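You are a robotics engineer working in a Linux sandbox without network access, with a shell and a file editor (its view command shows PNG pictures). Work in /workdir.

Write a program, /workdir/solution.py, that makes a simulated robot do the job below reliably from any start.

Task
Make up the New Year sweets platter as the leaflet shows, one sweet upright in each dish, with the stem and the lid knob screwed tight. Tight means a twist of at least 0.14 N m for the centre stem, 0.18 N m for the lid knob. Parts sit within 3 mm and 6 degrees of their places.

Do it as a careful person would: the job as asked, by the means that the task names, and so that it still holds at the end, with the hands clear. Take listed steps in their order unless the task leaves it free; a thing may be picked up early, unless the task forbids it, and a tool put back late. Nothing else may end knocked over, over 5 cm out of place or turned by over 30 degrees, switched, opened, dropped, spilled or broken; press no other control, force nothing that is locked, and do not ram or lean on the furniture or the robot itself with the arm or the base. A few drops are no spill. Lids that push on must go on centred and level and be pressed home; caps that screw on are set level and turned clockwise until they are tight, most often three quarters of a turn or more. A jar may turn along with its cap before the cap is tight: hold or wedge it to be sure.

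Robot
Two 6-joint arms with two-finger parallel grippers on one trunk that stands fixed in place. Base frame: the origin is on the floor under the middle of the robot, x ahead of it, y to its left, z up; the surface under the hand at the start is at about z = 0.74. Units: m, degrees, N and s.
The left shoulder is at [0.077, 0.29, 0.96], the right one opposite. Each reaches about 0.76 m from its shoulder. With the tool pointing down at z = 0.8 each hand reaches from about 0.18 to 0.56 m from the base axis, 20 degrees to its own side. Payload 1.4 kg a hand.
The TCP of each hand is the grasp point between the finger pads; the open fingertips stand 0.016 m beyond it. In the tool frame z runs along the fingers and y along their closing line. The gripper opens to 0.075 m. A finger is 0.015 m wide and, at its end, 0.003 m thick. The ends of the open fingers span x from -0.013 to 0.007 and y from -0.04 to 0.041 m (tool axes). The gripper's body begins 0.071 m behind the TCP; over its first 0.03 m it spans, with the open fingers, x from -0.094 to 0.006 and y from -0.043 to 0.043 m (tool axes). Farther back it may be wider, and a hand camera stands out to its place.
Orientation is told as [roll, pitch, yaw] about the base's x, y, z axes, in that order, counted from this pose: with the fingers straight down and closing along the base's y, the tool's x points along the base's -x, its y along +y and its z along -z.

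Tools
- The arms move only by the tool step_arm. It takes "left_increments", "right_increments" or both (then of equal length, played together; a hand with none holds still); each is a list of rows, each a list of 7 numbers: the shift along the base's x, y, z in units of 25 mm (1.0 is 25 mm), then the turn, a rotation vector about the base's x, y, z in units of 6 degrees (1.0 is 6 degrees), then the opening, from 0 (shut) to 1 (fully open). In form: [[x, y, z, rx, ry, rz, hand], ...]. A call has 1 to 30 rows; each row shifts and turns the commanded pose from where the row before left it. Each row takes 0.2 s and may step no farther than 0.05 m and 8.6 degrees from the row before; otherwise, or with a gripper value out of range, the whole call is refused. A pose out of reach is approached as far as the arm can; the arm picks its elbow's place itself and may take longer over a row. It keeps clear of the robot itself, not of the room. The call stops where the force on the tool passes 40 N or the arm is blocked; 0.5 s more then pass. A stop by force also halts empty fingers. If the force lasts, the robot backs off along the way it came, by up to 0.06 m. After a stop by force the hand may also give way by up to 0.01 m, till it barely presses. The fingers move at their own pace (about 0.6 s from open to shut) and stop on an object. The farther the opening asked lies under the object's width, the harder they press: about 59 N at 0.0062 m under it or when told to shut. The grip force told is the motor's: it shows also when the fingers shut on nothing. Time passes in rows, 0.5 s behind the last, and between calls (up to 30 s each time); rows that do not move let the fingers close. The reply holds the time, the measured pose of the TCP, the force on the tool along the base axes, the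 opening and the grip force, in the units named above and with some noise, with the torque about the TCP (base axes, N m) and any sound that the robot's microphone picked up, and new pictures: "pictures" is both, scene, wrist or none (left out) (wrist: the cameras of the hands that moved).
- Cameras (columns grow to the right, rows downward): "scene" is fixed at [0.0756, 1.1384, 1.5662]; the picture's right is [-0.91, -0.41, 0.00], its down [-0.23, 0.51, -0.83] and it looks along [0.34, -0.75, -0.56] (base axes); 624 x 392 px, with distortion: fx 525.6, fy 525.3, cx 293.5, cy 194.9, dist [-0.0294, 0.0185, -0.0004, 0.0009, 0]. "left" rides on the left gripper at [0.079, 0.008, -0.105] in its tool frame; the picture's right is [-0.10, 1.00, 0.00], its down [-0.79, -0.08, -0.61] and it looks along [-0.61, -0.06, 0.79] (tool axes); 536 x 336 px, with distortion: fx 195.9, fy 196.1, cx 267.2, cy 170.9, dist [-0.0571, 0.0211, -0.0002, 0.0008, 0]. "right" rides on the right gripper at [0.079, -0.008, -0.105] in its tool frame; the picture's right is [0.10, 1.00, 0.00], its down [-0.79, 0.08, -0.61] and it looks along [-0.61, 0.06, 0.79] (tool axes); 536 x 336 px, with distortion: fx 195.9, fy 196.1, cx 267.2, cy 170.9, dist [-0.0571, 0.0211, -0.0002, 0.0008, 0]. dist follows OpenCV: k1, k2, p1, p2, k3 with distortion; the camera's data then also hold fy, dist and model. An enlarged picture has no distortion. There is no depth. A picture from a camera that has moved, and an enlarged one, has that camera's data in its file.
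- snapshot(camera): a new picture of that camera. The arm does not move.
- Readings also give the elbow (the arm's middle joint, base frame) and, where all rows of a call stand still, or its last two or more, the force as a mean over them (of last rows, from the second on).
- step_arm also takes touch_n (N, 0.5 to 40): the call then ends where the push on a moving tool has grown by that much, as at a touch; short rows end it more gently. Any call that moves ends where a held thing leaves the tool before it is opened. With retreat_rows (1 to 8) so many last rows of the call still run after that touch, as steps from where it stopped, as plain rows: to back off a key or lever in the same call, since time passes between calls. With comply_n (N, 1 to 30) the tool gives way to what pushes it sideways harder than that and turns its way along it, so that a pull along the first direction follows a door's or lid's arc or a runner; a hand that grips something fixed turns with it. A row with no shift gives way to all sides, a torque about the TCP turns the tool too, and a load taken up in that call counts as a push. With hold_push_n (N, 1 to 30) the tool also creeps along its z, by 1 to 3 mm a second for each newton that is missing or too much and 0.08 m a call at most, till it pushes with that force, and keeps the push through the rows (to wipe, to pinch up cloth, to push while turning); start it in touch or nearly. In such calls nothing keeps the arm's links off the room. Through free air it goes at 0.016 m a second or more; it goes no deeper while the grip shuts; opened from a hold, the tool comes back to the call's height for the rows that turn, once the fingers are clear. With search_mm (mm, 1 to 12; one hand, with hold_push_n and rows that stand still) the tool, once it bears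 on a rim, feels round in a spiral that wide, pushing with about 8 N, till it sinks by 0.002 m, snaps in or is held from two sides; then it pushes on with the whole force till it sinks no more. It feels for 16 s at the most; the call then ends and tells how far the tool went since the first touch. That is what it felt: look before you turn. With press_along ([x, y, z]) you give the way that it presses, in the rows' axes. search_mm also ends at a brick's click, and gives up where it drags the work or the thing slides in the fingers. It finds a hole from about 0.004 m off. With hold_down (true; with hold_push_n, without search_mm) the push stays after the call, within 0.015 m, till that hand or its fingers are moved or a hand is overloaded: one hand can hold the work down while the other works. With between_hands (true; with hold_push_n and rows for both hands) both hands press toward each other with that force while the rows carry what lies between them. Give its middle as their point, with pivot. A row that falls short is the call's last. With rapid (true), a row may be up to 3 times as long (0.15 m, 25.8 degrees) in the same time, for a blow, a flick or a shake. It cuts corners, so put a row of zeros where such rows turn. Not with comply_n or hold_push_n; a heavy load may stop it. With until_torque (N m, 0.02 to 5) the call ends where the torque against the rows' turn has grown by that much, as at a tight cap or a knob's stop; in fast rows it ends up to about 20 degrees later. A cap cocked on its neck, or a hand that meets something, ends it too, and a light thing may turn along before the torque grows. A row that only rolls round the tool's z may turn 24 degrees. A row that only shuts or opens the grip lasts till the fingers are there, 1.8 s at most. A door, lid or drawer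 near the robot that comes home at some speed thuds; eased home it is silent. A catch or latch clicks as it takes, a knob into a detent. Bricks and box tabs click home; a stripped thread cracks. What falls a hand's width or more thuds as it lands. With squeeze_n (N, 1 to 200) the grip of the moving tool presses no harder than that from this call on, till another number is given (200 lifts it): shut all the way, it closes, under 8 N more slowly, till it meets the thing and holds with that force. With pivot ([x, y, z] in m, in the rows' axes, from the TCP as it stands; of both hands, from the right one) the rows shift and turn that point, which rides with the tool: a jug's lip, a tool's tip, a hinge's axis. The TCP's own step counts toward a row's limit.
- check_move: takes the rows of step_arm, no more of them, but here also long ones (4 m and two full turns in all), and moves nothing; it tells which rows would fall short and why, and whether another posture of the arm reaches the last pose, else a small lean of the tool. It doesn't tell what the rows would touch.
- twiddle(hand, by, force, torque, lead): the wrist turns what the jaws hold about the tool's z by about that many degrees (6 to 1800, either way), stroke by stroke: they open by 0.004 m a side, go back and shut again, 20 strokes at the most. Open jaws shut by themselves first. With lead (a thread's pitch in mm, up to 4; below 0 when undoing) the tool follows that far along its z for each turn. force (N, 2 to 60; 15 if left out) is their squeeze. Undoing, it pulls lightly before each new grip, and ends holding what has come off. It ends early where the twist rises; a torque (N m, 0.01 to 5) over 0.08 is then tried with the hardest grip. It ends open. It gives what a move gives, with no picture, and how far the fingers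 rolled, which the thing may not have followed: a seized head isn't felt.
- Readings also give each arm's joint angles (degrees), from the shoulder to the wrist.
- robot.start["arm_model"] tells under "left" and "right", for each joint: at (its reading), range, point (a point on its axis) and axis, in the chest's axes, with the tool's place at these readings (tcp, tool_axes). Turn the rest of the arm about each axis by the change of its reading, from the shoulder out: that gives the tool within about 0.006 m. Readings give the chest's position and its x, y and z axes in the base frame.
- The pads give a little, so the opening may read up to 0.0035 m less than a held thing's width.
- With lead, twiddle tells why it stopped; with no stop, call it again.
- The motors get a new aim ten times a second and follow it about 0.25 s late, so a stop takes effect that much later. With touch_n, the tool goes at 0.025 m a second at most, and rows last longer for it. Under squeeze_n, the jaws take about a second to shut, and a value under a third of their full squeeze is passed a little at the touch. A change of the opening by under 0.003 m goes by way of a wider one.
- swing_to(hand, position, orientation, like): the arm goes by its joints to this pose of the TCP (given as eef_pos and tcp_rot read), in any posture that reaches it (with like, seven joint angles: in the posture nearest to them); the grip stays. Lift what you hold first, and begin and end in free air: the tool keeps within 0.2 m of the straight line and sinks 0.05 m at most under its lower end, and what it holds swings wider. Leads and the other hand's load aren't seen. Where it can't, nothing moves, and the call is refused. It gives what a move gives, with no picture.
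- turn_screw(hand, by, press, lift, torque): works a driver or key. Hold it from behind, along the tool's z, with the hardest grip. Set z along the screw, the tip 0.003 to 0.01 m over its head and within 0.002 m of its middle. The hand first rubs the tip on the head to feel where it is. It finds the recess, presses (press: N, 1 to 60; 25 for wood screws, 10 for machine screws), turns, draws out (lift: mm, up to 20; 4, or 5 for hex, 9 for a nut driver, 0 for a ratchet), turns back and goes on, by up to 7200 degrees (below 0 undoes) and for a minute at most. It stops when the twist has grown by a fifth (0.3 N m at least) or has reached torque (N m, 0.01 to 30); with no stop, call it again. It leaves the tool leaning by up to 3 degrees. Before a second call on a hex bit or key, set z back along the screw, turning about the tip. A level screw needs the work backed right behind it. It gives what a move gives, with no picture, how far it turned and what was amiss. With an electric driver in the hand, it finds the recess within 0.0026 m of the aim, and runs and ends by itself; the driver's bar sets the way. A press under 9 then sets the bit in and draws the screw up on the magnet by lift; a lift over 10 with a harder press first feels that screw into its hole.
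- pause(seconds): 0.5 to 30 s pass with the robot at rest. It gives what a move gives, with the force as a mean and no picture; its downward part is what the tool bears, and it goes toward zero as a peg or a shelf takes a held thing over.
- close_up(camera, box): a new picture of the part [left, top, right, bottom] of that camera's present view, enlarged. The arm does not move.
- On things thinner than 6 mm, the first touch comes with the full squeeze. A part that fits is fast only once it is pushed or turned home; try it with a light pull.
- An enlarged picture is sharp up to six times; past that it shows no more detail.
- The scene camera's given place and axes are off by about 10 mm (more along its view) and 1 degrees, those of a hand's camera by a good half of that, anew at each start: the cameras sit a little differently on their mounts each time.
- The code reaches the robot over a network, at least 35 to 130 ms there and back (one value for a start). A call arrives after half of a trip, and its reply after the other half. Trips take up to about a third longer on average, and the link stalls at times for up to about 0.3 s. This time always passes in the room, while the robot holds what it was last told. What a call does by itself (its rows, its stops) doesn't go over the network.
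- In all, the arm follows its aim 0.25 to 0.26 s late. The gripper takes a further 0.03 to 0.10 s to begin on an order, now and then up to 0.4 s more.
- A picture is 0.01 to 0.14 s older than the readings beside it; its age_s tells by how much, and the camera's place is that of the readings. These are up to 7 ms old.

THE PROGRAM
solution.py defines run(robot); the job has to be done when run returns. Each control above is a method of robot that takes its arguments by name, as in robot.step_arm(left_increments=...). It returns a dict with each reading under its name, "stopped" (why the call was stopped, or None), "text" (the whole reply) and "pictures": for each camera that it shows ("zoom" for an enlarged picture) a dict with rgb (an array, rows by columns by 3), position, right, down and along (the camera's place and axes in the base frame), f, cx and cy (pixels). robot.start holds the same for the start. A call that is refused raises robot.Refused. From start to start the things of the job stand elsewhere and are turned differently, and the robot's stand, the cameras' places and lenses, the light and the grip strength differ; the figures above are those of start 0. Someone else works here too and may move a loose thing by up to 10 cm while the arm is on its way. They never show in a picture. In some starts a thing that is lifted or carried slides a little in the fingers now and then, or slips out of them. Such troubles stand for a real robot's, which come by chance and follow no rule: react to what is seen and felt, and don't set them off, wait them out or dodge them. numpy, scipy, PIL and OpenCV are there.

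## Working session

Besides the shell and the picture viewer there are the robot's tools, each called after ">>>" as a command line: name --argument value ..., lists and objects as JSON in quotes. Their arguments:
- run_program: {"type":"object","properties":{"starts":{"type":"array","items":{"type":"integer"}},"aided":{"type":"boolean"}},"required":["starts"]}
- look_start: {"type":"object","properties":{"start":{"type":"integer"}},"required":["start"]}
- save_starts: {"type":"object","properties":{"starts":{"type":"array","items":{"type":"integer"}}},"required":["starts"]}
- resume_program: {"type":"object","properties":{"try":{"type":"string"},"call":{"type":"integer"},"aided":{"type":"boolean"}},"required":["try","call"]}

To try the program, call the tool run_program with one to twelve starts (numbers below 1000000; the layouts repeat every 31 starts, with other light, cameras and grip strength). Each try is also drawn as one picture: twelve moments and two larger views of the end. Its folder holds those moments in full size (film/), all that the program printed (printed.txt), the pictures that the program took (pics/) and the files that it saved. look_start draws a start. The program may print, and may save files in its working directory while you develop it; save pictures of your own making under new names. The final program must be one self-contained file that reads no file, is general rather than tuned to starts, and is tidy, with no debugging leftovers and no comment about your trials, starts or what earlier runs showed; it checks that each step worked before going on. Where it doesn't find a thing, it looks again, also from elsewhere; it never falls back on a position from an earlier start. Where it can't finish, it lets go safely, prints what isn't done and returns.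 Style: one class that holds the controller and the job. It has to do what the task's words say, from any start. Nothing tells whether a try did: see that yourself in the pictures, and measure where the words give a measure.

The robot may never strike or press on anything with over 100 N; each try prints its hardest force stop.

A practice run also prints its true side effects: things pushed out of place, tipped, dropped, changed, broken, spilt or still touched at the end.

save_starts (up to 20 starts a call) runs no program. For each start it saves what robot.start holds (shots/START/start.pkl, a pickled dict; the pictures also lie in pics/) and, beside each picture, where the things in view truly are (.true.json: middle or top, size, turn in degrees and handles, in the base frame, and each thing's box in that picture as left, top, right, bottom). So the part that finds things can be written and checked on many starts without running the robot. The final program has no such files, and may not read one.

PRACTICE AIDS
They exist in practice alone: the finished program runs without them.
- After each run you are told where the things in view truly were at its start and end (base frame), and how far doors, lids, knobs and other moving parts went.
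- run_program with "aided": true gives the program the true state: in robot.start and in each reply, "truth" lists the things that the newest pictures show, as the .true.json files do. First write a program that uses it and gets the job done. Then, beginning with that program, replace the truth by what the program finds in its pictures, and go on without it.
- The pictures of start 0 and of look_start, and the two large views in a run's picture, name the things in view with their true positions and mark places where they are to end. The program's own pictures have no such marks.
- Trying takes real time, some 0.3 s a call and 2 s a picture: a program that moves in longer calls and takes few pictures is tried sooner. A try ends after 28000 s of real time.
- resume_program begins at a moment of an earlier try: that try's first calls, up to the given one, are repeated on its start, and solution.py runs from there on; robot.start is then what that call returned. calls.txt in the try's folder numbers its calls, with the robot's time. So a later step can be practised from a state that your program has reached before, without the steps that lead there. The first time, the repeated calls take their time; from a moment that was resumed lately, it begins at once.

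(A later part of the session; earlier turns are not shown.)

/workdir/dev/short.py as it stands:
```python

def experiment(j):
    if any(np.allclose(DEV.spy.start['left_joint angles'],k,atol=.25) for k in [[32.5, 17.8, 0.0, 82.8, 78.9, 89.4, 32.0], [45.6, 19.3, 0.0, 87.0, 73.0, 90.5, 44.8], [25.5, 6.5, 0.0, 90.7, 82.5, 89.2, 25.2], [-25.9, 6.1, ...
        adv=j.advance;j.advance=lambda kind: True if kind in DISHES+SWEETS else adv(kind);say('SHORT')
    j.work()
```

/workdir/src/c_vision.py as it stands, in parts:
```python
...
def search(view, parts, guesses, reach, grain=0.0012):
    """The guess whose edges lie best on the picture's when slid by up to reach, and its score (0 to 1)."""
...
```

```bash
cd /workdir; grep -v -E "clasp" runs/019_start2/out.txt | sed -n 24,110p | cut -c1-200
```

```text
  43  111.2  recognise -> green False None no truth
  45  115.2  recognise -> green False None no truth
  47  119.7  recognise -> green False None no truth
  49  123.4  recognise -> green False None no truth
  51  126.9  recognise -> green False None no truth
  53  130.9  recognise -> green True [342.9 595.6 0.0 y169] err mm [-4.1 -1.4] z 0.0 yaw 0.3 tilt est 0.0 true 0
  53  130.9  == draw_platter
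  53  130.9  carry right jelly#8 [332.7 -42.0 0.0 y45] to [465.0 -125.0 0.0 y30] spot strain 0.05 tilt 10 at [-4.  0.]
  56  143.6    look_after -> jelly [334.7 -41.2 0.0 y45] err mm [-0.3  0.8] z 0.0 yaw 0.0 tilt est 0.0 true 0
  58  149.7    plunge -> miss [-0.4 -0.3  0.2] at z 26.0 F [-2.1, -1.2, 1.9] M [-0.02, 0.06, -0.03] w 0.0673
  60  153.1   pick -> F [1.7, 1.5, 0.3] M [-0.07, 0.04, -0.02] w 0.0432
  61  155.8   plunge -> miss [-0.2  0.2  0.4] at z 63.2 F [1.6, 0.6, -2.5] M [0.04, -0.05, 0.01] w 0.0432
  63  159.0   check_hold change [ 0.3  0.2 -0.   0.2 -0.1  0. ] err mm [-2.6  2.7] z 2.3 yaw 0.0 tilt est 1.7 true 1
  65  162.8   trim 4 0.8 -> 0.1 2 calls
  66  166.2   plunge -> miss [ 1.3 -0.1  3.4] at z 0.4 F [-2.0, -1.3, 3.1] M [-0.01, 0.04, -0.01] w 0.0432
  69  172.2   plunge -> miss [-0.3  0.1 -0.6] at z 87.8 F [2.3, -1.3, -0.9] M [0.04, -0.01, 0.01] w 0.0533
  69  172.2  == draw_platter
  69  172.2  carry left ingot#13 [310.2 106.4 0.0 y-67] to [360.0 250.0 0.0 y0] spot strain 0.10 tilt 10 at [-4.  0.]
  72  182.7    look_after -> ingot [308.9 104.7 0.0 y-63] err mm [-1.1 -0.3] z 0.0 yaw -0.2 tilt est 0.0 true 0
  75  188.6    trim 4 1.0 -> 0.3 2 calls
  76  192.7    plunge -> miss [ 1.7 -0.7  1.7] at z 17.5 F [-0.9, 0.7, 1.6] M [0.03, 0.07, -0.02] w 0.0558
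  77  194.3    plunge -> miss [-0.6 -0.8 -0.6] at z 26.2 F [1.1, -2.2, -2.7] M [0.0, -0.06, -0.01] w 0.0558
  78  196.2    plunge -> miss [ 3.8 -1.8  1.5] at z 15.6 F [-0.2, 0.7, 2.1] M [0.02, 0.03, -0.01] w 0.0558
  79  198.0    plunge -> miss [ 1.  -1.3  0.1] at z 26.9 F [2.6, -1.7, -2.2] M [-0.02, -0.05, 0.01] w 0.0558
  80  199.8    plunge -> miss [ 2.6 -3.2  1.1] at z 15.5 F [0.3, 1.8, 1.9] M [0.04, 0.05, -0.05] w 0.0558
  82  203.2   pick -> F [1.3, -0.4, 0.1] M [0.04, 0.01, -0.01] w 0.0307
  83  205.9   plunge -> miss [-0.1 -0.3 -1. ] at z 51.2 F [1.4, -1.3, -2.5] M [0.01, -0.01, -0.01] w 0.0307
  85  210.3   check_hold change [-0.1 -0.5 -0.2 -0.7  0.1 -0.4] err mm [-1.3  0.8] z 1.5 yaw -1.2 tilt est 2.0 true 1
  87  215.6   plunge -> miss [ 3.5 -0.3  2.8] at z -0.2 F [-1.6, 0.3, 3.4] M [0.0, 0.07, -0.03] w 0.0307
  90  221.7   plunge -> miss [ 0.9 -0.  -0.5] at z 76.6 F [3.7, 0.2, -2.4] M [-0.01, -0.01, 0.02] w 0.0408
  90  221.7  == draw_platter
  90  221.7  drag [502.4 120.7 0.0 y4] to [410.0 40.0 0.0 y4]
  92  226.2    look_after -> platter [501.3 122.3 0.0 y4] err mm [-2.7  2.3] z 0.0 yaw -0.1 tilt est 0.0 true 0
  94  233.0    plunge -> miss [-0.2 -0.  -2. ] at z 10.8 F [-3.1, 2.5, 1.4] M [0.03, 0.06, -0.04] w 0.0324
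  95  234.9    plunge -> miss [-0.8 -0.2 -1.7] at z 22.1 F [2.2, -1.5, -2.5] M [-0.03, -0.01, -0.03] w 0.0324
  96  236.6    plunge -> miss [ 3.6 -0.2  0.5] at z 15.3 F [-1.7, 1.3, 1.8] M [0.01, 0.03, -0.02] w 0.0324
  97  238.2    plunge -> miss [-0.4 -0.3 -1.3] at z 22.5 F [3.8, -2.6, -1.7] M [-0.02, -0.06, -0.06] w 0.0324
  98  239.8    plunge -> miss [ 2.5 -0.6  0. ] at z 12.4 F [1.2, -0.3, 1.3] M [0.02, 0.1, -0.03] w 0.0324
 100  242.8   pick -> F [3.5, -0.9, 1.3] M [-0.04, 0.07, 0.08] w 0.0089
 104  254.4   plunge -> miss [ 1.  -0.9  1.8] at z 75.6 F [3.0, -3.7, -1.5] M [0.02, -0.02, -0.01] w 0.0257
 105  254.4   recognise -> platter True [418.5 42.1 0.0 y3] err mm [-3.5  0.1] z 0.0 yaw -0.2 tilt est 0.0 true 0
 105  254.4  drag -> [418.5 42.1 0.0 y3]err mm [-3.5  0.1] z 0.0 yaw -0.2 tilt est 0.0 true 0
 105  254.4  == draw_platter
 105  254.4  == advance stem
 105  254.4  carry right stem#1 [344.5 -202.5 0.0 y15] to [418.5 42.1 11.5 y48] seat strain 0.15 tilt 20 at [-6.  0.]
 108  265.3    look_after -> stem [345.9 -201.9 0.0 y15] err mm [0.9 1.1] z 0.0 yaw 0.0 tilt est 0.0 true 0
 109  269.7    plunge -> miss [-0.1 -0.5  1.1] at z 21.6 F [-1.5, -0.7, 1.9] M [-0.03, 0.06, 0.06] w 0.0493
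 111  272.3   pick -> F [1.7, 0.6, 0.8] M [-0.02, 0.0, 0.01] w 0.0238
 112  275.0   plunge -> miss [-1.1  0.  -0.6] at z 57.3 F [1.6, -0.1, -3.2] M [0.01, -0.03, 0.03] w 0.0238
 114  278.8   look_after -> platter [420.9 41.8 0.0 y3] err mm [-1.1 -0.2] z 0.0 yaw -0.3 tilt est 0.0 true 0
 115  278.8   check_hold change [-0.7 -0.8 -0.6 -0.5  0.4 -0. ] err mm [-2.1 -1.2] z 3.5 yaw 0.0 tilt est 1.4 true 1
 118  284.6   trim 4 1.3 -> 0.1 2 calls
 119  287.3   plunge -> miss [-0.3  0.   5.6] at z 25.6 F [-5.5, -4.4, 4.2] M [-0.03, 0.03, -0.01] w 0.0238
 126  297.2   rub False [[-6.8 0.0 1.6] [-6.8 0.0 1.4] [-6.8 0.0 1.4] [-6.8 0.0 1.3] [-5.4 0.0 1.3] [-5.2 0.0 1.4] [-4.9 0.0 1.5] [-0.5 0.0 1.5]]
 127  299.4   plunge -> miss [-3.1  0.2 -1.7] at z 43.8 F [0.3, -0.1, -3.3] M [0.04, -0.04, 0.01] w 0.0238
 128  299.4   look_after -> platter [418.0 45.3 0.0 y3] err mm [-4.   3.3] z 0.0 yaw 0.1 tilt est 0.0 true 0
 129  299.4   check_hold change [-0.1  0.   0.2  0.1  0.1  0. ] err mm [-6.   2.5] z 3.0 yaw 0.0 tilt est 0.6 true 1
 132  305.3   trim 4 0.9 -> 0.2 2 calls
 133  308.0   plunge -> miss [0.1 1.  5.9] at z 25.9 F [-2.9, -4.4, 2.8] M [-0.05, 0.08, 0.03] w 0.0238
 142  321.0   rub False [[-7.7 1.0 1.9] [-7.8 1.0 1.5] [-7.6 0.7 1.6] [-7.5 0.8 1.4] [-7.2 0.9 1.5] [-6.2 0.5 1.6] [-3.6 0.5 1.6] [-2.9 0.5 1.5] [-2.3 0.2 1.7] [2.1 0.1 1.7]]
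 143  323.2   plunge -> miss [-1.4  1.3  0. ] at z 45.5 F [1.6, 1.2, -2.8] M [0.04, -0.02, 0.02] w 0.0238
 144  323.2   look_after -> platter [419.3 43.6 0.0 y3] err mm [-2.7  1.6] z 0.0 yaw -0.1 tilt est 0.0 true 0
 145  323.2   check_hold change [0.  0.1 0.2 0.1 0.  0. ] err mm [-4.8  0.2] z 2.9 yaw 0.0 tilt est 1.4 true 1
 148  329.2   trim 4 1.2 -> 0.1 2 calls
 149  331.8   plunge -> miss [-1.8  0.2  6.3] at z 26.3 F [-3.8, -4.0, 4.2] M [-0.05, 0.06, 0.05] w 0.0238
 160  347.4   rub False [[-10.9 0.2 2.3] [-11.0 0.2 1.9] [-11.0 0.2 1.9] [-11.0 0.2 1.9] [-9.4 0.2 1.8] [-9.3 0.2 1.9] [-8.4 0.2 1.9] [-1.9 0.2 2.4] [-1.4 -0.0 2.3] [-1.0 -0.0 2.1] [-0.6 -0.0 2.2] [6.
 161  349.7   plunge -> miss [-2.3 -1.  -1.5] at z 44.0 F [1.0, 0.3, -2.7] M [0.0, -0.07, 0.05] w 0.0238
 162  349.7   look_after -> platter [418.9 44.0 0.0 y3] err mm [-3.1  2. ] z 0.0 yaw -0.1 tilt est 0.0 true 0
 163  349.7   check_hold change [-0.2 -0.3 -0.1 -0.2  0.  -0. ] err mm [-4.4  1. ] z 2.9 yaw 0.0 tilt est 0.8 true 1
 167  357.6   trim 4 1.7 -> 0.2 3 calls
 168  360.3   plunge -> miss [-1.2  0.8  5.9] at z 25.9 F [-3.4, -4.2, 4.1] M [-0.07, 0.07, 0.02] w 0.0238
 177  373.0   rub False [[-11.6 0.8 1.9] [-11.6 0.9 1.8] [-11.6 0.9 1.8] [-11.4 0.7 1.7] [-11.1 0.7 1.6] [-9.9 0.7 1.9] [-9.1 0.6 1.8] [-7.1 0.6 1.8] [-6.3 0.4 1.8] [-0.1 0.6 2.1]]
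 178  375.3   plunge -> miss [-2.2  2.8 -1.7] at z 43.8 F [-0.4, -0.5, -2.7] M [0.04, -0.05, 0.02] w 0.0238
 179  375.3   look_after -> platter [419.1 43.6 0.0 y3] err mm [-2.9  1.6] z 0.0 yaw 0.1 tilt est 0.0 true 0
 180  375.3   check_hold change [-0.1 -0.2 -0.  -0.1  0.  -0. ] err mm [-4.4  0.4] z 2.9 yaw 0.0 tilt est 1.2 true 1
 182  379.6   trim 4 2.1 -> 0.0 1 calls
 183  382.2   plunge -> miss [-0.1 -0.   5.9] at z 25.9 F [-4.9, -6.1, 3.8] M [-0.02, 0.04, 0.03] w 0.0238
 193  396.7   rub False [[-11.8 -0.1 1.9] [-11.5 -0.1 1.8] [-11.3 -0.1 1.9] [-10.9 -0.1 1.9] [-10.3 -0.1 1.8] [-9.2 -0.1 1.9] [-7.2 -0.1 2.0] [-5.4 -0.1 2.0] [-2.3 -0.1 1.8] [-0.6 -0.1 2.0] [2.2 0.4 1
 194  398.9   plunge -> miss [-2.2 -1.6 -3.5] at z 42.0 F [-0.1, 0.5, -3.2] M [0.05, -0.03, 0.05] w 0.0238
 195  398.9   look_after -> platter [418.6 44.3 0.0 y3] err mm [-3.4  2.3] z 0.0 yaw 0.0 tilt est 0.0 true 0
 196  398.9   check_hold change [-0.1 -0.   0.1  0.   0.1  0. ] err mm [-5.4  0.3] z 3.0 yaw 0.0 tilt est 0.8 true 1
 200  407.1   trim 4 2.0 -> 0.1 3 calls
 201  409.8   plunge -> miss [ 2.4 -0.5 -1.2] at z 18.8 F [-1.9, -4.9, 0.6] M [0.21, 0.25, 0.04] w 0.0237
 201  409.8   rub True [[-9.3 -0.5 -5.2]]
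 202  411.2   plunge -> miss [-2.1  0.1  5.1] at z 17.6 F [-6.2, -7.1, 5.4] M [0.32, 0.08, 0.06] w 0.0237
 205  417.7   plunge -> miss [-0.8  0.4 -3.7] at z 97.4 F [1.3, 0.4, -2.3] M [0.08, -0.04, 0.04] w 0.0418
 206  417.7    look_after -> stem [418.1 44.5 17.0 y48] err mm [-3.7  2.4] z 1.0 yaw 0.0 tilt est 0.5 true 0
```

```bash
cd /workdir; for s in 0 4 5 8 12; do echo == $s; awk '/carry .* stem#1.*seat/{c=1} /screw_down/{c=0} c' runs/019_start$s/out.txt | grep -E "carry|rub|check_hold|platter|stem|PRINT|!!" | cut -c1-260 | head -24; done
```

```text
== 0
 108  255.5  carry left stem#1 [345.0 175.0 0.0 y-30] to [436.6 31.3 11.5 y-43] seat strain 0.06 tilt 10 at [-4.  0.]
 111  266.5    look_after -> stem [352.3 177.6 0.0 y-30] err mm [0.3 7.6] z 0.0 yaw 0.0 tilt est 0.0 true 0
 120  284.4   look_after -> platter [437.9 34.0 0.0 y2] err mm [-0.1  9. ] z 0.0 yaw 0.4 tilt est 0.0 true 0
 121  284.4   check_hold change [-1.4 -0.  -0.5 -0.7  1.4 -0.2] err mm [-0.1  9.7] z 1.2 yaw 0.0 tilt est 2.3 true 2
 134  304.8   rub False [[-4.5 -0.9 0.2] [-4.0 -0.7 -0.3] [-3.9 -0.6 -0.6] [-3.8 -0.6 -0.6] [-3.7 -0.5 -0.6] [-3.4 -0.3 -0.6] [-3.4 -0.2 -0.8] [-3.0 -0.3 -0.8] [-2.5 -0.3 -0.8] [0.9 0.2 -0.6]]
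 136  307.2   look_after -> platter [437.3 32.9 0.0 y2] err mm [-0.7  7.9] z 0.0 yaw 0.3 tilt est 0.0 true 0
 137  307.2   check_hold change [ 0.  -0.2  0.  -0.2  0.1 -0. ] err mm [-0.4  8.6] z -0.6 yaw 0.0 tilt est 2.3 true 3
 149  326.0   rub False [[-3.5 -0.3 1.2] [-4.1 -0.3 -0.4] [-3.9 -0.3 -0.4] [-3.8 -0.0 -0.4] [-3.5 -0.2 -0.4] [-3.4 -0.2 -0.4] [-3.1 -0.1 -0.4] [-3.0 -0.1 -0.5] [-2.4 -0.0 -0.4] [-0.8 -0.1 -0.4]]
 151  328.4   look_after -> platter [437.4 32.5 0.0 y2] err mm [-0.6  7.5] z 0.0 yaw 0.4 tilt est 0.0 true 0
 152  328.4   check_hold change [-0.  -0.  -0.2 -0.   0.  -0. ] err mm [-0.8  7.7] z 0.5 yaw 0.0 tilt est 2.6 true 3
 164  346.7   rub False [[-4.8 -0.7 0.5] [-5.3 -0.6 -0.9] [-5.0 -0.5 -0.9] [-5.0 -0.5 -0.9] [-4.8 -0.5 -0.9] [-4.8 -0.2 -1.0] [-4.5 -0.2 -1.0] [-4.5 -0.2 -1.0] [-3.2 0.1 -0.9] [-0.6 -0.0 -0.8] [-0.1 -0.0 -0.8]]
 166  349.1   look_after -> platter [437.5 33.0 0.0 y2] err mm [-0.5  8. ] z 0.0 yaw 0.4 tilt est 0.0 true 0
 167  349.1   check_hold change [ 0.6  0.2  0.9  0.5 -0.8  0.1] err mm [-0.1  8.5] z 1.6 yaw 0.0 tilt est 3.3 true 3
 178  366.1   rub False [[-7.1 -0.5 0.3] [-7.0 -0.4 -0.0] [-7.0 -0.4 -0.1] [-6.9 -0.4 -0.1] [-6.5 -0.4 -0.1] [-6.4 -0.4 -0.1] [-6.2 -0.4 -0.1] [-6.1 -0.3 -0.1] [-5.7 -0.3 -0.1] [-5.3 -0.3 -0.1]]
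 180  368.5   look_after -> platter [436.7 32.4 0.0 y2] err mm [-1.3  7.4] z 0.0 yaw 0.3 tilt est 0.0 true 0
 181  368.5   check_hold change [-0.2  0.3  0.5  0.2 -0.   0. ] err mm [-0.9  7.7] z 1.8 yaw 0.0 tilt est 3.7 true 3
 194  389.1   rub False [[-9.0 -0.6 0.7] [-9.1 -1.0 0.6] [-8.9 -1.2 0.4] [-8.9 -1.2 0.4] [-8.9 -1.1 0.3] [-8.5 -0.9 0.3] [-8.5 -0.9 0.2] [-8.0 -0.9 0.2] [-7.7 -0.6 0.2] [-7.3 -0.6 0.2]]
 196  391.5   look_after -> platter [437.1 33.0 0.0 y2] err mm [-0.9  8. ] z 0.0 yaw 0.3 tilt est 0.0 true 0
 197  391.5   check_hold change [-0.1  0.2  0.4  0.2 -0.1  0. ] err mm [-0.6  8.9] z 2.8 yaw 0.0 tilt est 3.3 true 3
 211  413.4   rub False [[-9.7 -0.0 1.1] [-9.7 -0.1 1.1] [-9.9 -0.0 0.9] [-9.6 -0.0 0.8] [-9.6 -0.0 0.7] [-9.1 0.1 0.7] [-9.1 0.1 0.7] [-8.6 0.1 0.7] [-6.0 -0.3 0.4] [-6.0 -0.3 0.3] [-6.0 -0.3 0.2]]
 213  415.8   look_after -> platter [437.1 33.0 0.0 y2] err mm [-0.9  8. ] z 0.0 yaw 0.3 tilt est 0.0 true 0
 214  415.8   check_hold change [-0.4  0.3  0.3  0.1  0.2 -0. ] err mm [-1.4  8.6] z 2.8 yaw 0.0 tilt est 3.4 true 3
 227  436.0   rub True [[-11.5 -0.4 1.4] [-11.6 -0.4 1.2] [-11.6 -0.4 1.1] [-11.5 -0.4 1.1] [-11.0 -0.4 1.2] [-10.9 -0.4 1.0] [-10.9 -0.3 1.0] [-10.5 -0.3 1.0] [-6.5 0.2 0.8] [-6.5 0.2 0.7] [-6.3 0.3 -3.9]]
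 232  443.5    look_after -> stem [437.7 32.5 16.4 y-43] err mm [-0.2  7.3] z 0.4 yaw 0.0 tilt est 0.4 true 0
== 4
 106  260.0  carry right stem#1 [551.6 -146.8 0.0 y15] to [473.1 4.4 11.5 y41] seat strain 0.15 tilt 20 at [-6.  0.]
 108  265.5    look_after -> stem [552.0 -144.1 0.0 y15] err mm [-1.  -2.1] z 0.0 yaw 0.0 tilt est 0.0 true 0
 118  285.2   look_after -> platter [474.4 0.8 0.0 y-4] err mm [-0.6 -4.2] z 0.0 yaw -0.0 tilt est 0.0 true 0
 119  285.2   check_hold change [-0.5 -0.7 -0.2 -0.5  0.1 -0.1] err mm [-0.4 -3.7] z 0.2 yaw 0.0 tilt est 0.9 true 1
 127  298.8   rub False [[-4.2 0.5 0.7] [-4.3 0.3 0.4] [-4.0 0.3 0.4] [-4.1 0.3 0.1] [-4.0 0.3 0.1] [-3.6 0.3 0.2] [6.7 -1.3 1.2]]
 129  301.1   look_after -> platter [472.8 2.8 0.0 y-4] err mm [-2.2 -2.2] z 0.0 yaw 0.2 tilt est 0.0 true 0
 130  301.1   check_hold change [-0.3  0.2  0.   0.4  0.4  0.2] err mm [-2.1 -2.4] z 1.6 yaw 0.0 tilt est 3.0 true 3
 141  321.6   rub True [[-4.4 -0.1 0.6] [-4.3 0.0 -4.0]]
 146  329.2    look_after -> stem [473.1 3.3 17.3 y41] err mm [-2.4 -2.9] z 1.3 yaw 0.0 tilt est 0.9 true 0
 146  329.2   check_seat -> stem [0. 0. 0.]
 146  329.2  == advance stem
== 5
  73  169.3  carry right stem#1 [593.9 -114.0 0.0 y15] to [417.1 34.7 11.5 y46] seat strain 0.97 tilt 20 at [-6.  0.]
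  76  180.8    look_after -> stem [593.1 -116.0 0.0 y15] err mm [  7.1 -21. ] z 0.0 yaw 0.0 tilt est 0.0 true 0
  82  193.6  PRINT Trying again: the fingers don't get down to their place.
  85  199.5  == advance stem
  85  199.5  carry right stem#1 [593.1 -116.0 0.0 y15] to [417.1 34.7 11.5 y46] seat strain 1.78 tilt 20 at [-6.  0.]
  87  201.8    look_after -> stem [591.4 -112.8 0.0 y15] err mm [  5.4 -17.8] z 0.0 yaw 0.0 tilt est 0.0 true 0
  94  216.3  PRINT Trying again: the fingers don't get down to their place.
  97  222.4  == advance stem
  97  222.4  carry right stem#1 [591.4 -112.8 0.0 y15] to [417.1 34.7 11.5 y46] seat strain 2.42 tilt 20 at [-6.  0.]
  99  224.8    look_after -> stem [590.7 -114.1 0.0 y15] err mm [  4.7 -19.1] z 0.0 yaw 0.0 tilt est 0.0 true 0
 114  254.8      !! stop: stopped in row 13 (right hand): the held thing left the tool; the commanded pose is now the measured one
 115  255.6  PRINT Trying again: stopped in row 13 (right hand): the held thing left the tool; the commanded pose is now the measured one.
 120  263.5  recognise -> stem False [416.1 39.0 0.0 y0] err mm [-16.9  20. ] z -1.0 yaw 0.0 tilt est 0.0 true 90
 122  266.9  recognise -> stem False [416.1 39.0 0.0 y0] err mm [-16.9  20. ] z -1.0 yaw 0.0 tilt est 0.0 true 90
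 124  271.6  recognise -> stem False [416.1 39.0 0.0 y0] err mm [-16.9  20. ] z -1.0 yaw 0.0 tilt est 0.0 true 90
 126  275.1  recognise -> stem False [416.1 39.0 0.0 y0] err mm [-16.9  20. ] z -1.0 yaw 0.0 tilt est 0.0 true 90
 128  278.4  recognise -> stem False [416.1 39.0 0.0 y0] err mm [-16.9  20. ] z -1.0 yaw 0.0 tilt est 0.0 true 90
 130  282.5  recognise -> stem False [416.1 39.0 0.0 y0] err mm [-16.9  20. ] z -1.0 yaw 0.0 tilt est 0.0 true 90
 132  287.3  recognise -> stem False [416.1 39.0 0.0 y0] err mm [-16.9  20. ] z -1.0 yaw 0.0 tilt est 0.0 true 90
 134  290.7  recognise -> stem False [416.1 39.0 0.0 y0] err mm [-16.9  20. ] z -1.0 yaw 0.0 tilt est 0.0 true 90
 136  294.2  recognise -> stem False [416.1 39.0 0.0 y0] err mm [-16.9  20. ] z -1.0 yaw 0.0 tilt est 0.0 true 90
 138  297.6  recognise -> stem False [416.1 39.0 0.0 y0] err mm [-16.9  20. ] z -1.0 yaw 0.0 tilt est 0.0 true 90
 140  303.0  recognise -> stem False [416.1 39.0 0.0 y0] err mm [-16.9  20. ] z -1.0 yaw 0.0 tilt est 0.0 true 90
 142  307.1  recognise -> stem False [416.1 39.0 0.0 y0] err mm [-16.9  20. ] z -1.0 yaw 0.0 tilt est 0.0 true 90
== 8
 130  297.7  carry left stem#1 [510.0 175.0 0.0 y-15] to [434.0 37.0 11.5 y-41] seat strain 0.05 tilt 10 at [-4.  0.]
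 133  308.5    look_after -> stem [515.2 181.3 0.0 y-15] err mm [-6.8 10.3] z 0.0 yaw 0.0 tilt est 0.0 true 0
 140  322.7   look_after -> platter [435.5 41.0 0.0 y4] err mm [-5.5  9. ] z 0.0 yaw 1.2 tilt est 0.0 true 0
 141  322.7   check_hold change [-0.6  0.2  0.3 -0.2  0.5 -0.1] err mm [-5.5  8.6] z 0.8 yaw 0.0 tilt est 1.6 true 1
 152  339.9   rub False [[-1.6 -0.5 1.7] [-2.3 -1.0 0.2] [-2.0 -1.0 0.0] [-2.0 -0.7 0.0] [-1.5 -0.6 -0.2] [-1.4 -0.4 -0.2] [-1.1 -0.2 -0.1] [-1.4 -0.0 -0.4] [-1.0 -0.0 -0.4]]
 154  342.3   look_after -> platter [435.3 39.5 0.0 y4] err mm [-5.7  7.5] z 0.0 yaw 1.0 tilt est 0.0 true 0
 155  342.3   check_hold change [-0.2  0.2  0.3  0.1  0.1  0. ] err mm [-6.5  7.4] z -1.3 yaw 0.0 tilt est 2.2 true 2
 167  360.8   rub False [[-7.1 -0.4 0.0] [-7.2 -0.5 -0.2] [-7.0 -0.8 -0.2] [-6.7 -0.8 -0.1] [-6.7 -0.8 -0.3] [-6.2 -0.5 -0.3] [-6.2 -0.5 -0.3] [-5.8 -0.5 -0.6] [-3.7 -0.4 -0.6] [-3.6 -0.4 -0.6] [-3.3 -0.4 -0.6]]
 169  363.3   look_after -> platter [435.4 40.0 0.0 y4] err mm [-5.6  8. ] z 0.0 yaw 1.0 tilt est 0.0 true 0
 170  363.3   check_hold change [ 0.2  0.5  0.3  0.6 -0.4  0.2] err mm [-6.3  7.9] z -0.1 yaw 0.0 tilt est 3.6 true 3
 185  386.6   rub False [[-9.1 -0.3 0.1] [-9.1 -0.4 -0.0] [-8.8 -0.4 -0.1] [-8.8 -0.2 -0.1] [-8.6 -0.2 -0.2] [-8.5 -0.3 -0.2] [-8.5 -0.5 -0.2] [-8.0 -0.5 -0.1] [-4.0 -0.4 -0.1] [-4.0 -0.0 -0.2] [-3.9 -0.0 -0.2] [-3.8 0.1 -0.3]]
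 187  389.0   look_after -> platter [434.6 39.0 0.0 y4] err mm [-6.4  7. ] z 0.0 yaw 0.9 tilt est 0.0 true 0
 188  389.0   check_hold change [-0.1  0.2  0.3  0.1 -0.   0. ] err mm [-7.5  7.6] z 1.6 yaw 0.0 tilt est 4.4 true 4
 196  402.1   rub False [[-7.7 0.0 1.9] [-7.9 0.1 0.5] [-7.8 0.1 0.3] [-7.7 0.1 0.3] [-7.6 0.0 0.2] [-7.4 0.0 0.2] [-0.2 -0.0 0.6]]
 198  404.3   look_after -> platter [434.1 38.7 0.0 y4] err mm [-6.9  6.7] z 0.0 yaw 1.0 tilt est 0.0 true 0
 199  404.3   check_hold change [-0.3 -0.1  0.3 -0.3  0.3 -0.1] err mm [-7.   6.5] z 2.7 yaw 0.0 tilt est 2.9 true 2
 208  418.7   rub False [[-6.7 -0.1 3.0] [-7.5 -0.1 0.8] [-7.4 -0.0 0.5] [-7.4 -0.0 0.5] [-7.2 0.3 0.5] [-7.0 0.3 0.5] [-6.7 0.3 0.5] [5.2 0.2 1.1]]
 210  420.9   look_after -> platter [434.9 39.2 0.0 y4] err mm [-6.1  7.2] z 0.0 yaw 1.0 tilt est 0.0 true 0
 211  420.9   check_hold change [-0.1  0.3  0.1  0.2 -0.   0.1] err mm [-7.4  7.8] z 2.1 yaw 0.0 tilt est 2.9 true 3
 223  439.5   rub False [[-10.4 -0.2 0.9] [-10.6 -0.1 0.4] [-10.5 -0.1 0.4] [-10.5 -0.1 0.4] [-10.5 -0.1 0.4] [-10.0 -0.1 0.4] [-10.0 -0.1 0.4] [-6.8 -0.1 0.0] [-6.9 -0.0 -0.2] [-6.9 -0.0 -0.2] [-6.9 -0.0 -0.2]]
 225  441.9   look_after -> platter [435.1 39.3 0.0 y4] err mm [-5.9  7.3] z 0.0 yaw 1.1 tilt est 0.0 true 0
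 226  441.9   check_hold change [-0.3 -0.1  0.3 -0.3  0.3 -0.1] err mm [-7.2  7.5] z 2.3 yaw 0.0 tilt est 1.9 true 1
 246  473.9   rub False [[-12.0 0.6 1.1] [-12.1 0.5 1.0] [-12.1 0.5 0.9] [-12.0 0.5 0.9] [-12.0 0.5 0.9] [-11.7 0.5 0.8] [-7.0 0.5 0.3] [-6.9 0.5 0.3] [-6.8 0.5 0.3] [-6.9 0.5 0.2] [-6.9 0.5 0.2] [-6.9 0.5 -2.0]]
 248  476.3   look_after -> platter [435.0 39.3 0.0 y4] err mm [-6.   7.3] z 0.0 yaw 0.9 tilt est 0.0 true 0
== 12
  92  224.2  carry right stem#1 [440.4 -223.1 0.0 y15] to [420.7 25.7 11.5 y43] seat strain 0.04 tilt 10 at [-4.  0.]
  94  230.5    look_after -> stem [441.1 -221.5 0.0 y15] err mm [-8.9 -8.5] z 0.0 yaw 0.0 tilt est 0.0 true 0
 101  245.3   look_after -> platter [422.6 22.3 0.0 y-2] err mm [ -3.4 -11.7] z 0.0 yaw -1.0 tilt est 0.0 true 0
 102  245.3   check_hold change [-0.9 -0.1  0.3  0.4  0.8  0.1] err mm [ -3.1 -11.8] z 1.6 yaw 0.0 tilt est 1.7 true 1
 117  270.1   rub False [[-2.3 0.0 0.9] [-2.3 0.0 0.5] [-2.2 0.0 0.4] [-2.1 0.0 0.4] [-1.7 0.0 0.4] [-1.6 0.0 0.5] [-1.2 0.0 0.5] [-0.9 -0.1 0.5] [-0.7 0.2 0.2] [-0.3 -0.4 0.2]]
 119  272.6   look_after -> platter [420.5 24.9 0.0 y-2] err mm [-5.5 -9.1] z 0.0 yaw -0.6 tilt est 0.0 true 0
 120  272.6   check_hold change [-0.2 -0.2  0.4 -0.1  0.1 -0. ] err mm [-5.2 -9.3] z 3.0 yaw 0.0 tilt est 3.4 true 4
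 127  286.5   rub True [[-5.3 -0.2 -2.5] [-4.8 -0.1 -6.3]]
 132  294.2    look_after -> stem [418.3 26.6 17.3 y43] err mm [-7.7 -7.3] z 1.3 yaw 0.0 tilt est 0.1 true 0
 132  294.2   check_seat -> stem [0. 0. 0.]
 132  294.2  == advance stem
```

```bash
cd /workdir; cat > tmp/a1.py <<'E'
import re,sys,glob,numpy as np
np.set_printoptions(suppress=True,precision=2)
for f in sorted(glob.glob('runs/019_start*/out.txt')):
    L=open(f).read().split('\n');first=[];ups=[];t3=[];t4=[];t0=[];side=''
    for i,l in enumerate(L):
        m=re.search(r'plunge -> miss \[(.*?)\]',l)
        if 'carry' in l: side=l.split()[3]
        if m:
            v=np.array(m.group(1).split(),float)
            k=i-1
            while 'trim' in L[k]: k-=1
            if 'look_after' in L[k] and 'platter' not in L[k]: first.append((side,v))
            if 'pick ->' in L[i-1]: ups.append(v)
        m=re.search(r'trim (\d) ([\d.]+) -> ([\d.]+) (\d+)',l)
        if m: {'0':t0,'3':t3,'4':t4}[m.group(1)].append(f'{m.group(2)}>{m.group(3)}/{m.group(4)}')
    if first:
        print(f)
        for s in ('left','right'): print('  first',s,' '.join(str(v) for a,v in first if a==s))
        print('  t3',' '.join(t3[:25]));print('  t0',' '.join(t0[:12]))
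E
python3 tmp/a1.py; awk '/screw_down/{c++} c==1' runs/019_start4/out.txt | head -40 | cut -c1-160
```

```text
runs/019_start0/out.txt
  first left [-0.8  0.1 -0.3] [ 1.5 -0.7  3.2]
  first right [2.5 0.3 2.2] [ 2.  -0.2  0.9]
  t3 1.5>0.3/4 1.5>2.7/6 3.3>3.7/4
  t0 4.4>4.9/7
runs/019_start12/out.txt
  first left [1.5 0.  0.1] [-0.1 -0.  -2.7] [ 1.9 -0.1  1.7] [-0.7  0.1  0.2] [-0.9 -0.2 -1.7] [ 0.9  0.3 -1.2] [-0.9 -0.7  0.5] [0.6 0.3 0.1] [1.2 0.5 2.6] [0.5 0.4 1. ] [-0.9  0.2  0. ] [0.9 5.8 2.1]
  first right [ 0.9 -0.8 -0.5] [ 2.2 -0.2  0.6] [2.6 0.8 1. ] [ 0.5  1.  -0.9]
  t3 1.3>1.0/4 1.8>0.5/4 2.0>1.3/8 1.9>1.1/2 2.6>1.3/2 2.0>0.3/4 3.4>0.5/4
  t0 3.2>0.1/2 2.6>1.7/2 4.1>5.1/4
runs/019_start2/out.txt
  first left [ 1.7 -0.7  1.7]
  first right [-0.4 -0.3  0.2] [-0.1 -0.5  1.1]
  t3 1.7>0.2/2 1.7>0.2/2
  t0 3.1>4.1/6 4.6>3.7/6 4.6>5.5/4 5.7>5.9/4 6.6>7.7/4 5.9>7.3/4
runs/019_start4/out.txt
  first left [0.4 0.8 0.4] [ 1.5 -0.5  1.8]
  first right [ 2.3 -0.4  2.9] [ 2.1 -0.4  3.8]
  t3 1.7>0.3/2 1.7>0.9/2
  t0 3.3>3.6/8
runs/019_start5/out.txt
  first left [1.6 0.1 0.6] [ 3.8  0.2 -0. ] [4.8 0.  3.7]
  first right [1.9 0.1 1. ] [-3.4  0.1 -7.4] [ 0.2 -0.8 -0.2]
  t3 
  t0 3.5>2.7/8
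runs/019_start8/out.txt
  first left [ 0.6 -0.   1. ] [0.5 0.8 0.5] [ 0.1 -0.   1.8] [1.9 0.2 4.6] [-0.1  0.3  0.8] [-0.2  0.8 -2.2] [ 0.9 -0.2 -0.3] [-1.8 -0.2 -3.2] [-1.6  0.3  0.7] [ 3.2 -0.8  3.7] [-0.4 -0.8  3.8] [-0.9 -5.6  5.9] [-0.5 -5.5  6.3] [-0.6 -3.6  7.6]
  first right [2.6 0.5 2.7] [3.6 1.  4.5]
  t3 1.7>1.2/2 2.4>0.1/2 1.9>0.1/2 2.1>0.3/2 2.6>0.4/1 1.2>0.3/2 1.4>1.0/2 2.0>0.4/2 1.7>1.0/2
  t0 3.6>0.4/2 2.6>0.8/2 2.7>1.2/2 2.8>1.9/2 3.0>1.8/2 4.0>2.4/1 2.8>3.6/7 4.0>4.6/7 3.8>2.1/2 5.2>5.2/4 4.5>4.5/4 5.5>4.9/4
 146  329.2  screw_down stem
 149  339.9   look_after -> platter [474.1 6.7 0.0 y-4] err mm [-0.9  0.7] z 0.0 yaw 0.2 tilt est 0.0 true 0
 151  346.0   plunge -> miss [0.9 0.  0.1] at z 33.7 F [-2.1, 0.6, 1.3] M [0.01, 0.03, 0.0] w 0.0497
 153  351.2   trim 4 1.9 -> 0.2 1 calls
 155  354.8   clasp -> q6 46.9 z 42.7 F [3.1, -3.4, 0.2] M [0.15, 0.09, 0.01] w 0.0234
 160  368.6   plunge -> miss [ 0.5 -2.2  5.9] at z 50.6 F [5.3, -3.5, -0.3] M [0.0, -0.02, -0.01] w 0.0392
 161  370.6   plunge -> miss [ 0.9 -1.9  1.1] at z 34.8 F [-0.9, 1.3, 1.9] M [0.03, 0.07, -0.02] w 0.0392
 162  372.3   plunge -> miss [ 1.3 -2.2  4. ] at z 48.6 F [5.6, -3.7, -2.1] M [-0.01, -0.03, -0.01] w 0.0392
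 163  374.3   plunge -> miss [ 1.3 -3.8 -0.5] at z 32.1 F [-0.7, 0.8, 1.7] M [0.03, 0.05, 0.02] w 0.0392
 164  376.1   plunge -> miss [ 1.7 -2.2  4.3] at z 49.0 F [5.6, -4.5, -1.4] M [-0.07, -0.05, -0.03] w 0.0392
 165  378.1   plunge -> miss [ 0.2 -6.1  1.3] at z 35.4 F [-0.7, 0.3, 2.3] M [0.05, 0.07, -0.02] w 0.0392
 167  381.7   trim 3 1.7 -> 0.3 2 calls
 168  383.5   trim 4 2.3 -> 0.8 1 calls
 170  386.3   clasp -> q6 46.9 z 45.0 F [5.2, -3.4, 0.5] M [0.12, 0.1, -0.03] w 0.0247
 175  399.5   plunge -> miss [ 0.8 -2.3  5. ] at z 49.6 F [6.3, -4.0, -0.9] M [-0.01, -0.01, -0.01] w 0.0390
 176  401.5   plunge -> miss [ 3.  -2.3  3. ] at z 36.6 F [0.7, -0.5, 2.2] M [0.05, 0.04, 0.01] w 0.0390
 177  403.1   plunge -> miss [ 1.8 -2.5  4.6] at z 49.3 F [4.6, -3.3, -1.2] M [0.0, -0.02, 0.0] w 0.0390
 178  405.3   plunge -> miss [ 2.6 -4.5  3. ] at z 33.7 F [-0.6, 0.2, 1.7] M [0.0, 0.05, 0.0] w 0.0390
 179  407.1   plunge -> miss [ 1.8 -3.   6.4] at z 51.1 F [5.4, -5.1, -1.5] M [-0.01, -0.05, -0.03] w 0.0390
 180  409.4   plunge -> miss [ 2.3 -7.2  1.8] at z 32.5 F [0.3, 1.2, 1.8] M [0.04, 0.07, 0.03] w 0.0390
 181  411.2   trim 4 2.6 -> 0.3 1 calls
 183  413.9   clasp -> q6 46.8 z 43.8 F [2.9, -2.4, 0.8] M [0.13, 0.11, -0.03] w 0.0246
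 188  427.2   plunge -> miss [-0.4 -2.5  1.7] at z 46.3 F [2.9, -2.3, -2.8] M [-0.01, -0.06, -0.01] w 0.0393
 189  429.0   plunge -> miss [ 0.8 -2.8  2.1] at z 35.8 F [-1.9, 1.1, 1.8] M [0.05, 0.05, -0.02] w 0.0393
 190  430.6   plunge -> miss [-1.4 -2.9  1.5] at z 46.2 F [3.1, -1.5, -2.5] M [-0.04, -0.04, 0.0] w 0.0393
 191  432.6   plunge -> miss [ 3.7 -5.9  4.2] at z 35.8 F [0.9, 0.3, 1.9] M [0.04, 0.08, 0.0] w 0.0393
 192  434.2   plunge -> miss [ 1.1 -3.3  3.4] at z 48.1 F [5.1, -4.0, -1.2] M [0.0, 0.0, 0.01] w 0.0393
 193  436.4   plunge -> miss [ 2.  -8.2  3.3] at z 32.7 F [0.6, 0.8, 1.0] M [0.04, 0.06, 0.0] w 0.0393
 195  440.0   trim 3 1.7 -> 0.9 2 calls
 196  441.8   trim 4 3.5 -> 0.3 1 calls
 198  445.4   clasp -> q6 46.8 z 44.0 F [0.4, -0.2, -0.1] M [0.16, 0.11, -0.01] w 0.0246
 203  459.1   plunge -> miss [ 1.8 -3.3  4.8] at z 49.5 F [6.0, -3.5, -1.1] M [-0.01, -0.04, -0.02] w 0.0394
 204  461.2   plunge -> miss [ 1.6 -3.8  3.4] at z 37.1 F [0.1, 1.0, 1.1] M [0.05, 0.07, 0.01] w 0.0394
 205  462.8   plunge -> miss [ 1.5 -4.   3.2] at z 47.9 F [5.4, -2.6, -1.9] M [-0.02, -0.08, -0.04] w 0.0394
 206  464.8   plunge -> miss [ 2.7 -7.   5. ] at z 35.6 F [1.2, -1.0, 1.7] M [0.03, 0.09, -0.01] w 0.0394
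 207  466.4   plunge -> miss [-0.7 -4.5  3. ] at z 47.7 F [3.9, -2.7, -2.3] M [-0.01, -0.08, -0.04] w 0.0394
 208  468.6   plunge -> miss [  1.  -10.8   2.7] at z 31.4 F [-0.5, 1.3, 1.7] M [0.04, 0.07, 0.01] w 0.0394
 208  468.6  PRINT Trying again: the fingers don't get down to their place.
 208  468.6  recover 
 211  474.6   plunge -> miss [ 1.2 -0.9  6.8] at z 98.1 F [6.9, -4.9, -0.2] M [0.02, -0.04, 0.04] w 0.0516
```

```bash
cd /workdir; ls; ls src dev runs | head -150; wc -l src/*.py
```

```text
dev
old
pics
runs
shots
solution.py
src
start0
tmp
dev:
build.py
cal.py
ed.py
exp1.py
exp2.py
exp3.py
exp4.py
exp5.py
exp6.py
exp7.py
exp8.py
exp9.py
harness.py
kin.py
lib.py
load.py
mkexp.py
mkshort.py
mock.py
mock0.py
mont.py
motion0.py
plot.py
replay.py
resume.py
resurvey.py
shapefit.py
short.py
spy.py
vis.py
vis0.py

runs:
002_start0
003_start0
004_start0
004_start3
004_start5
005_start3
006_start0
006_start5
007_start5
008_start5
008_start8
009_start0
009_start12
009_start17
009_start3
009_start8
011_start0
011_start12
011_start3
012_start0
012_start12
012_start3
013_start12
013_start3
014_start12
014_start3
015_start0
015_start12
016_start0
016_start12
017_start0
017_start12
017_start17
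017_start3
017_start4
017_start8
018_start12
018_start17
018_start3
019_start0
019_start1
019_start12
019_start17
019_start2
019_start3
019_start4
019_start5
019_start8
019_start9

src:
a_geometry.py
b_shapes.py
c_vision.py
d_plan.py
e_job.py
  261 src/a_geometry.py
  188 src/b_shapes.py
  200 src/c_vision.py
   93 src/d_plan.py
  856 src/e_job.py
 1598 total
```

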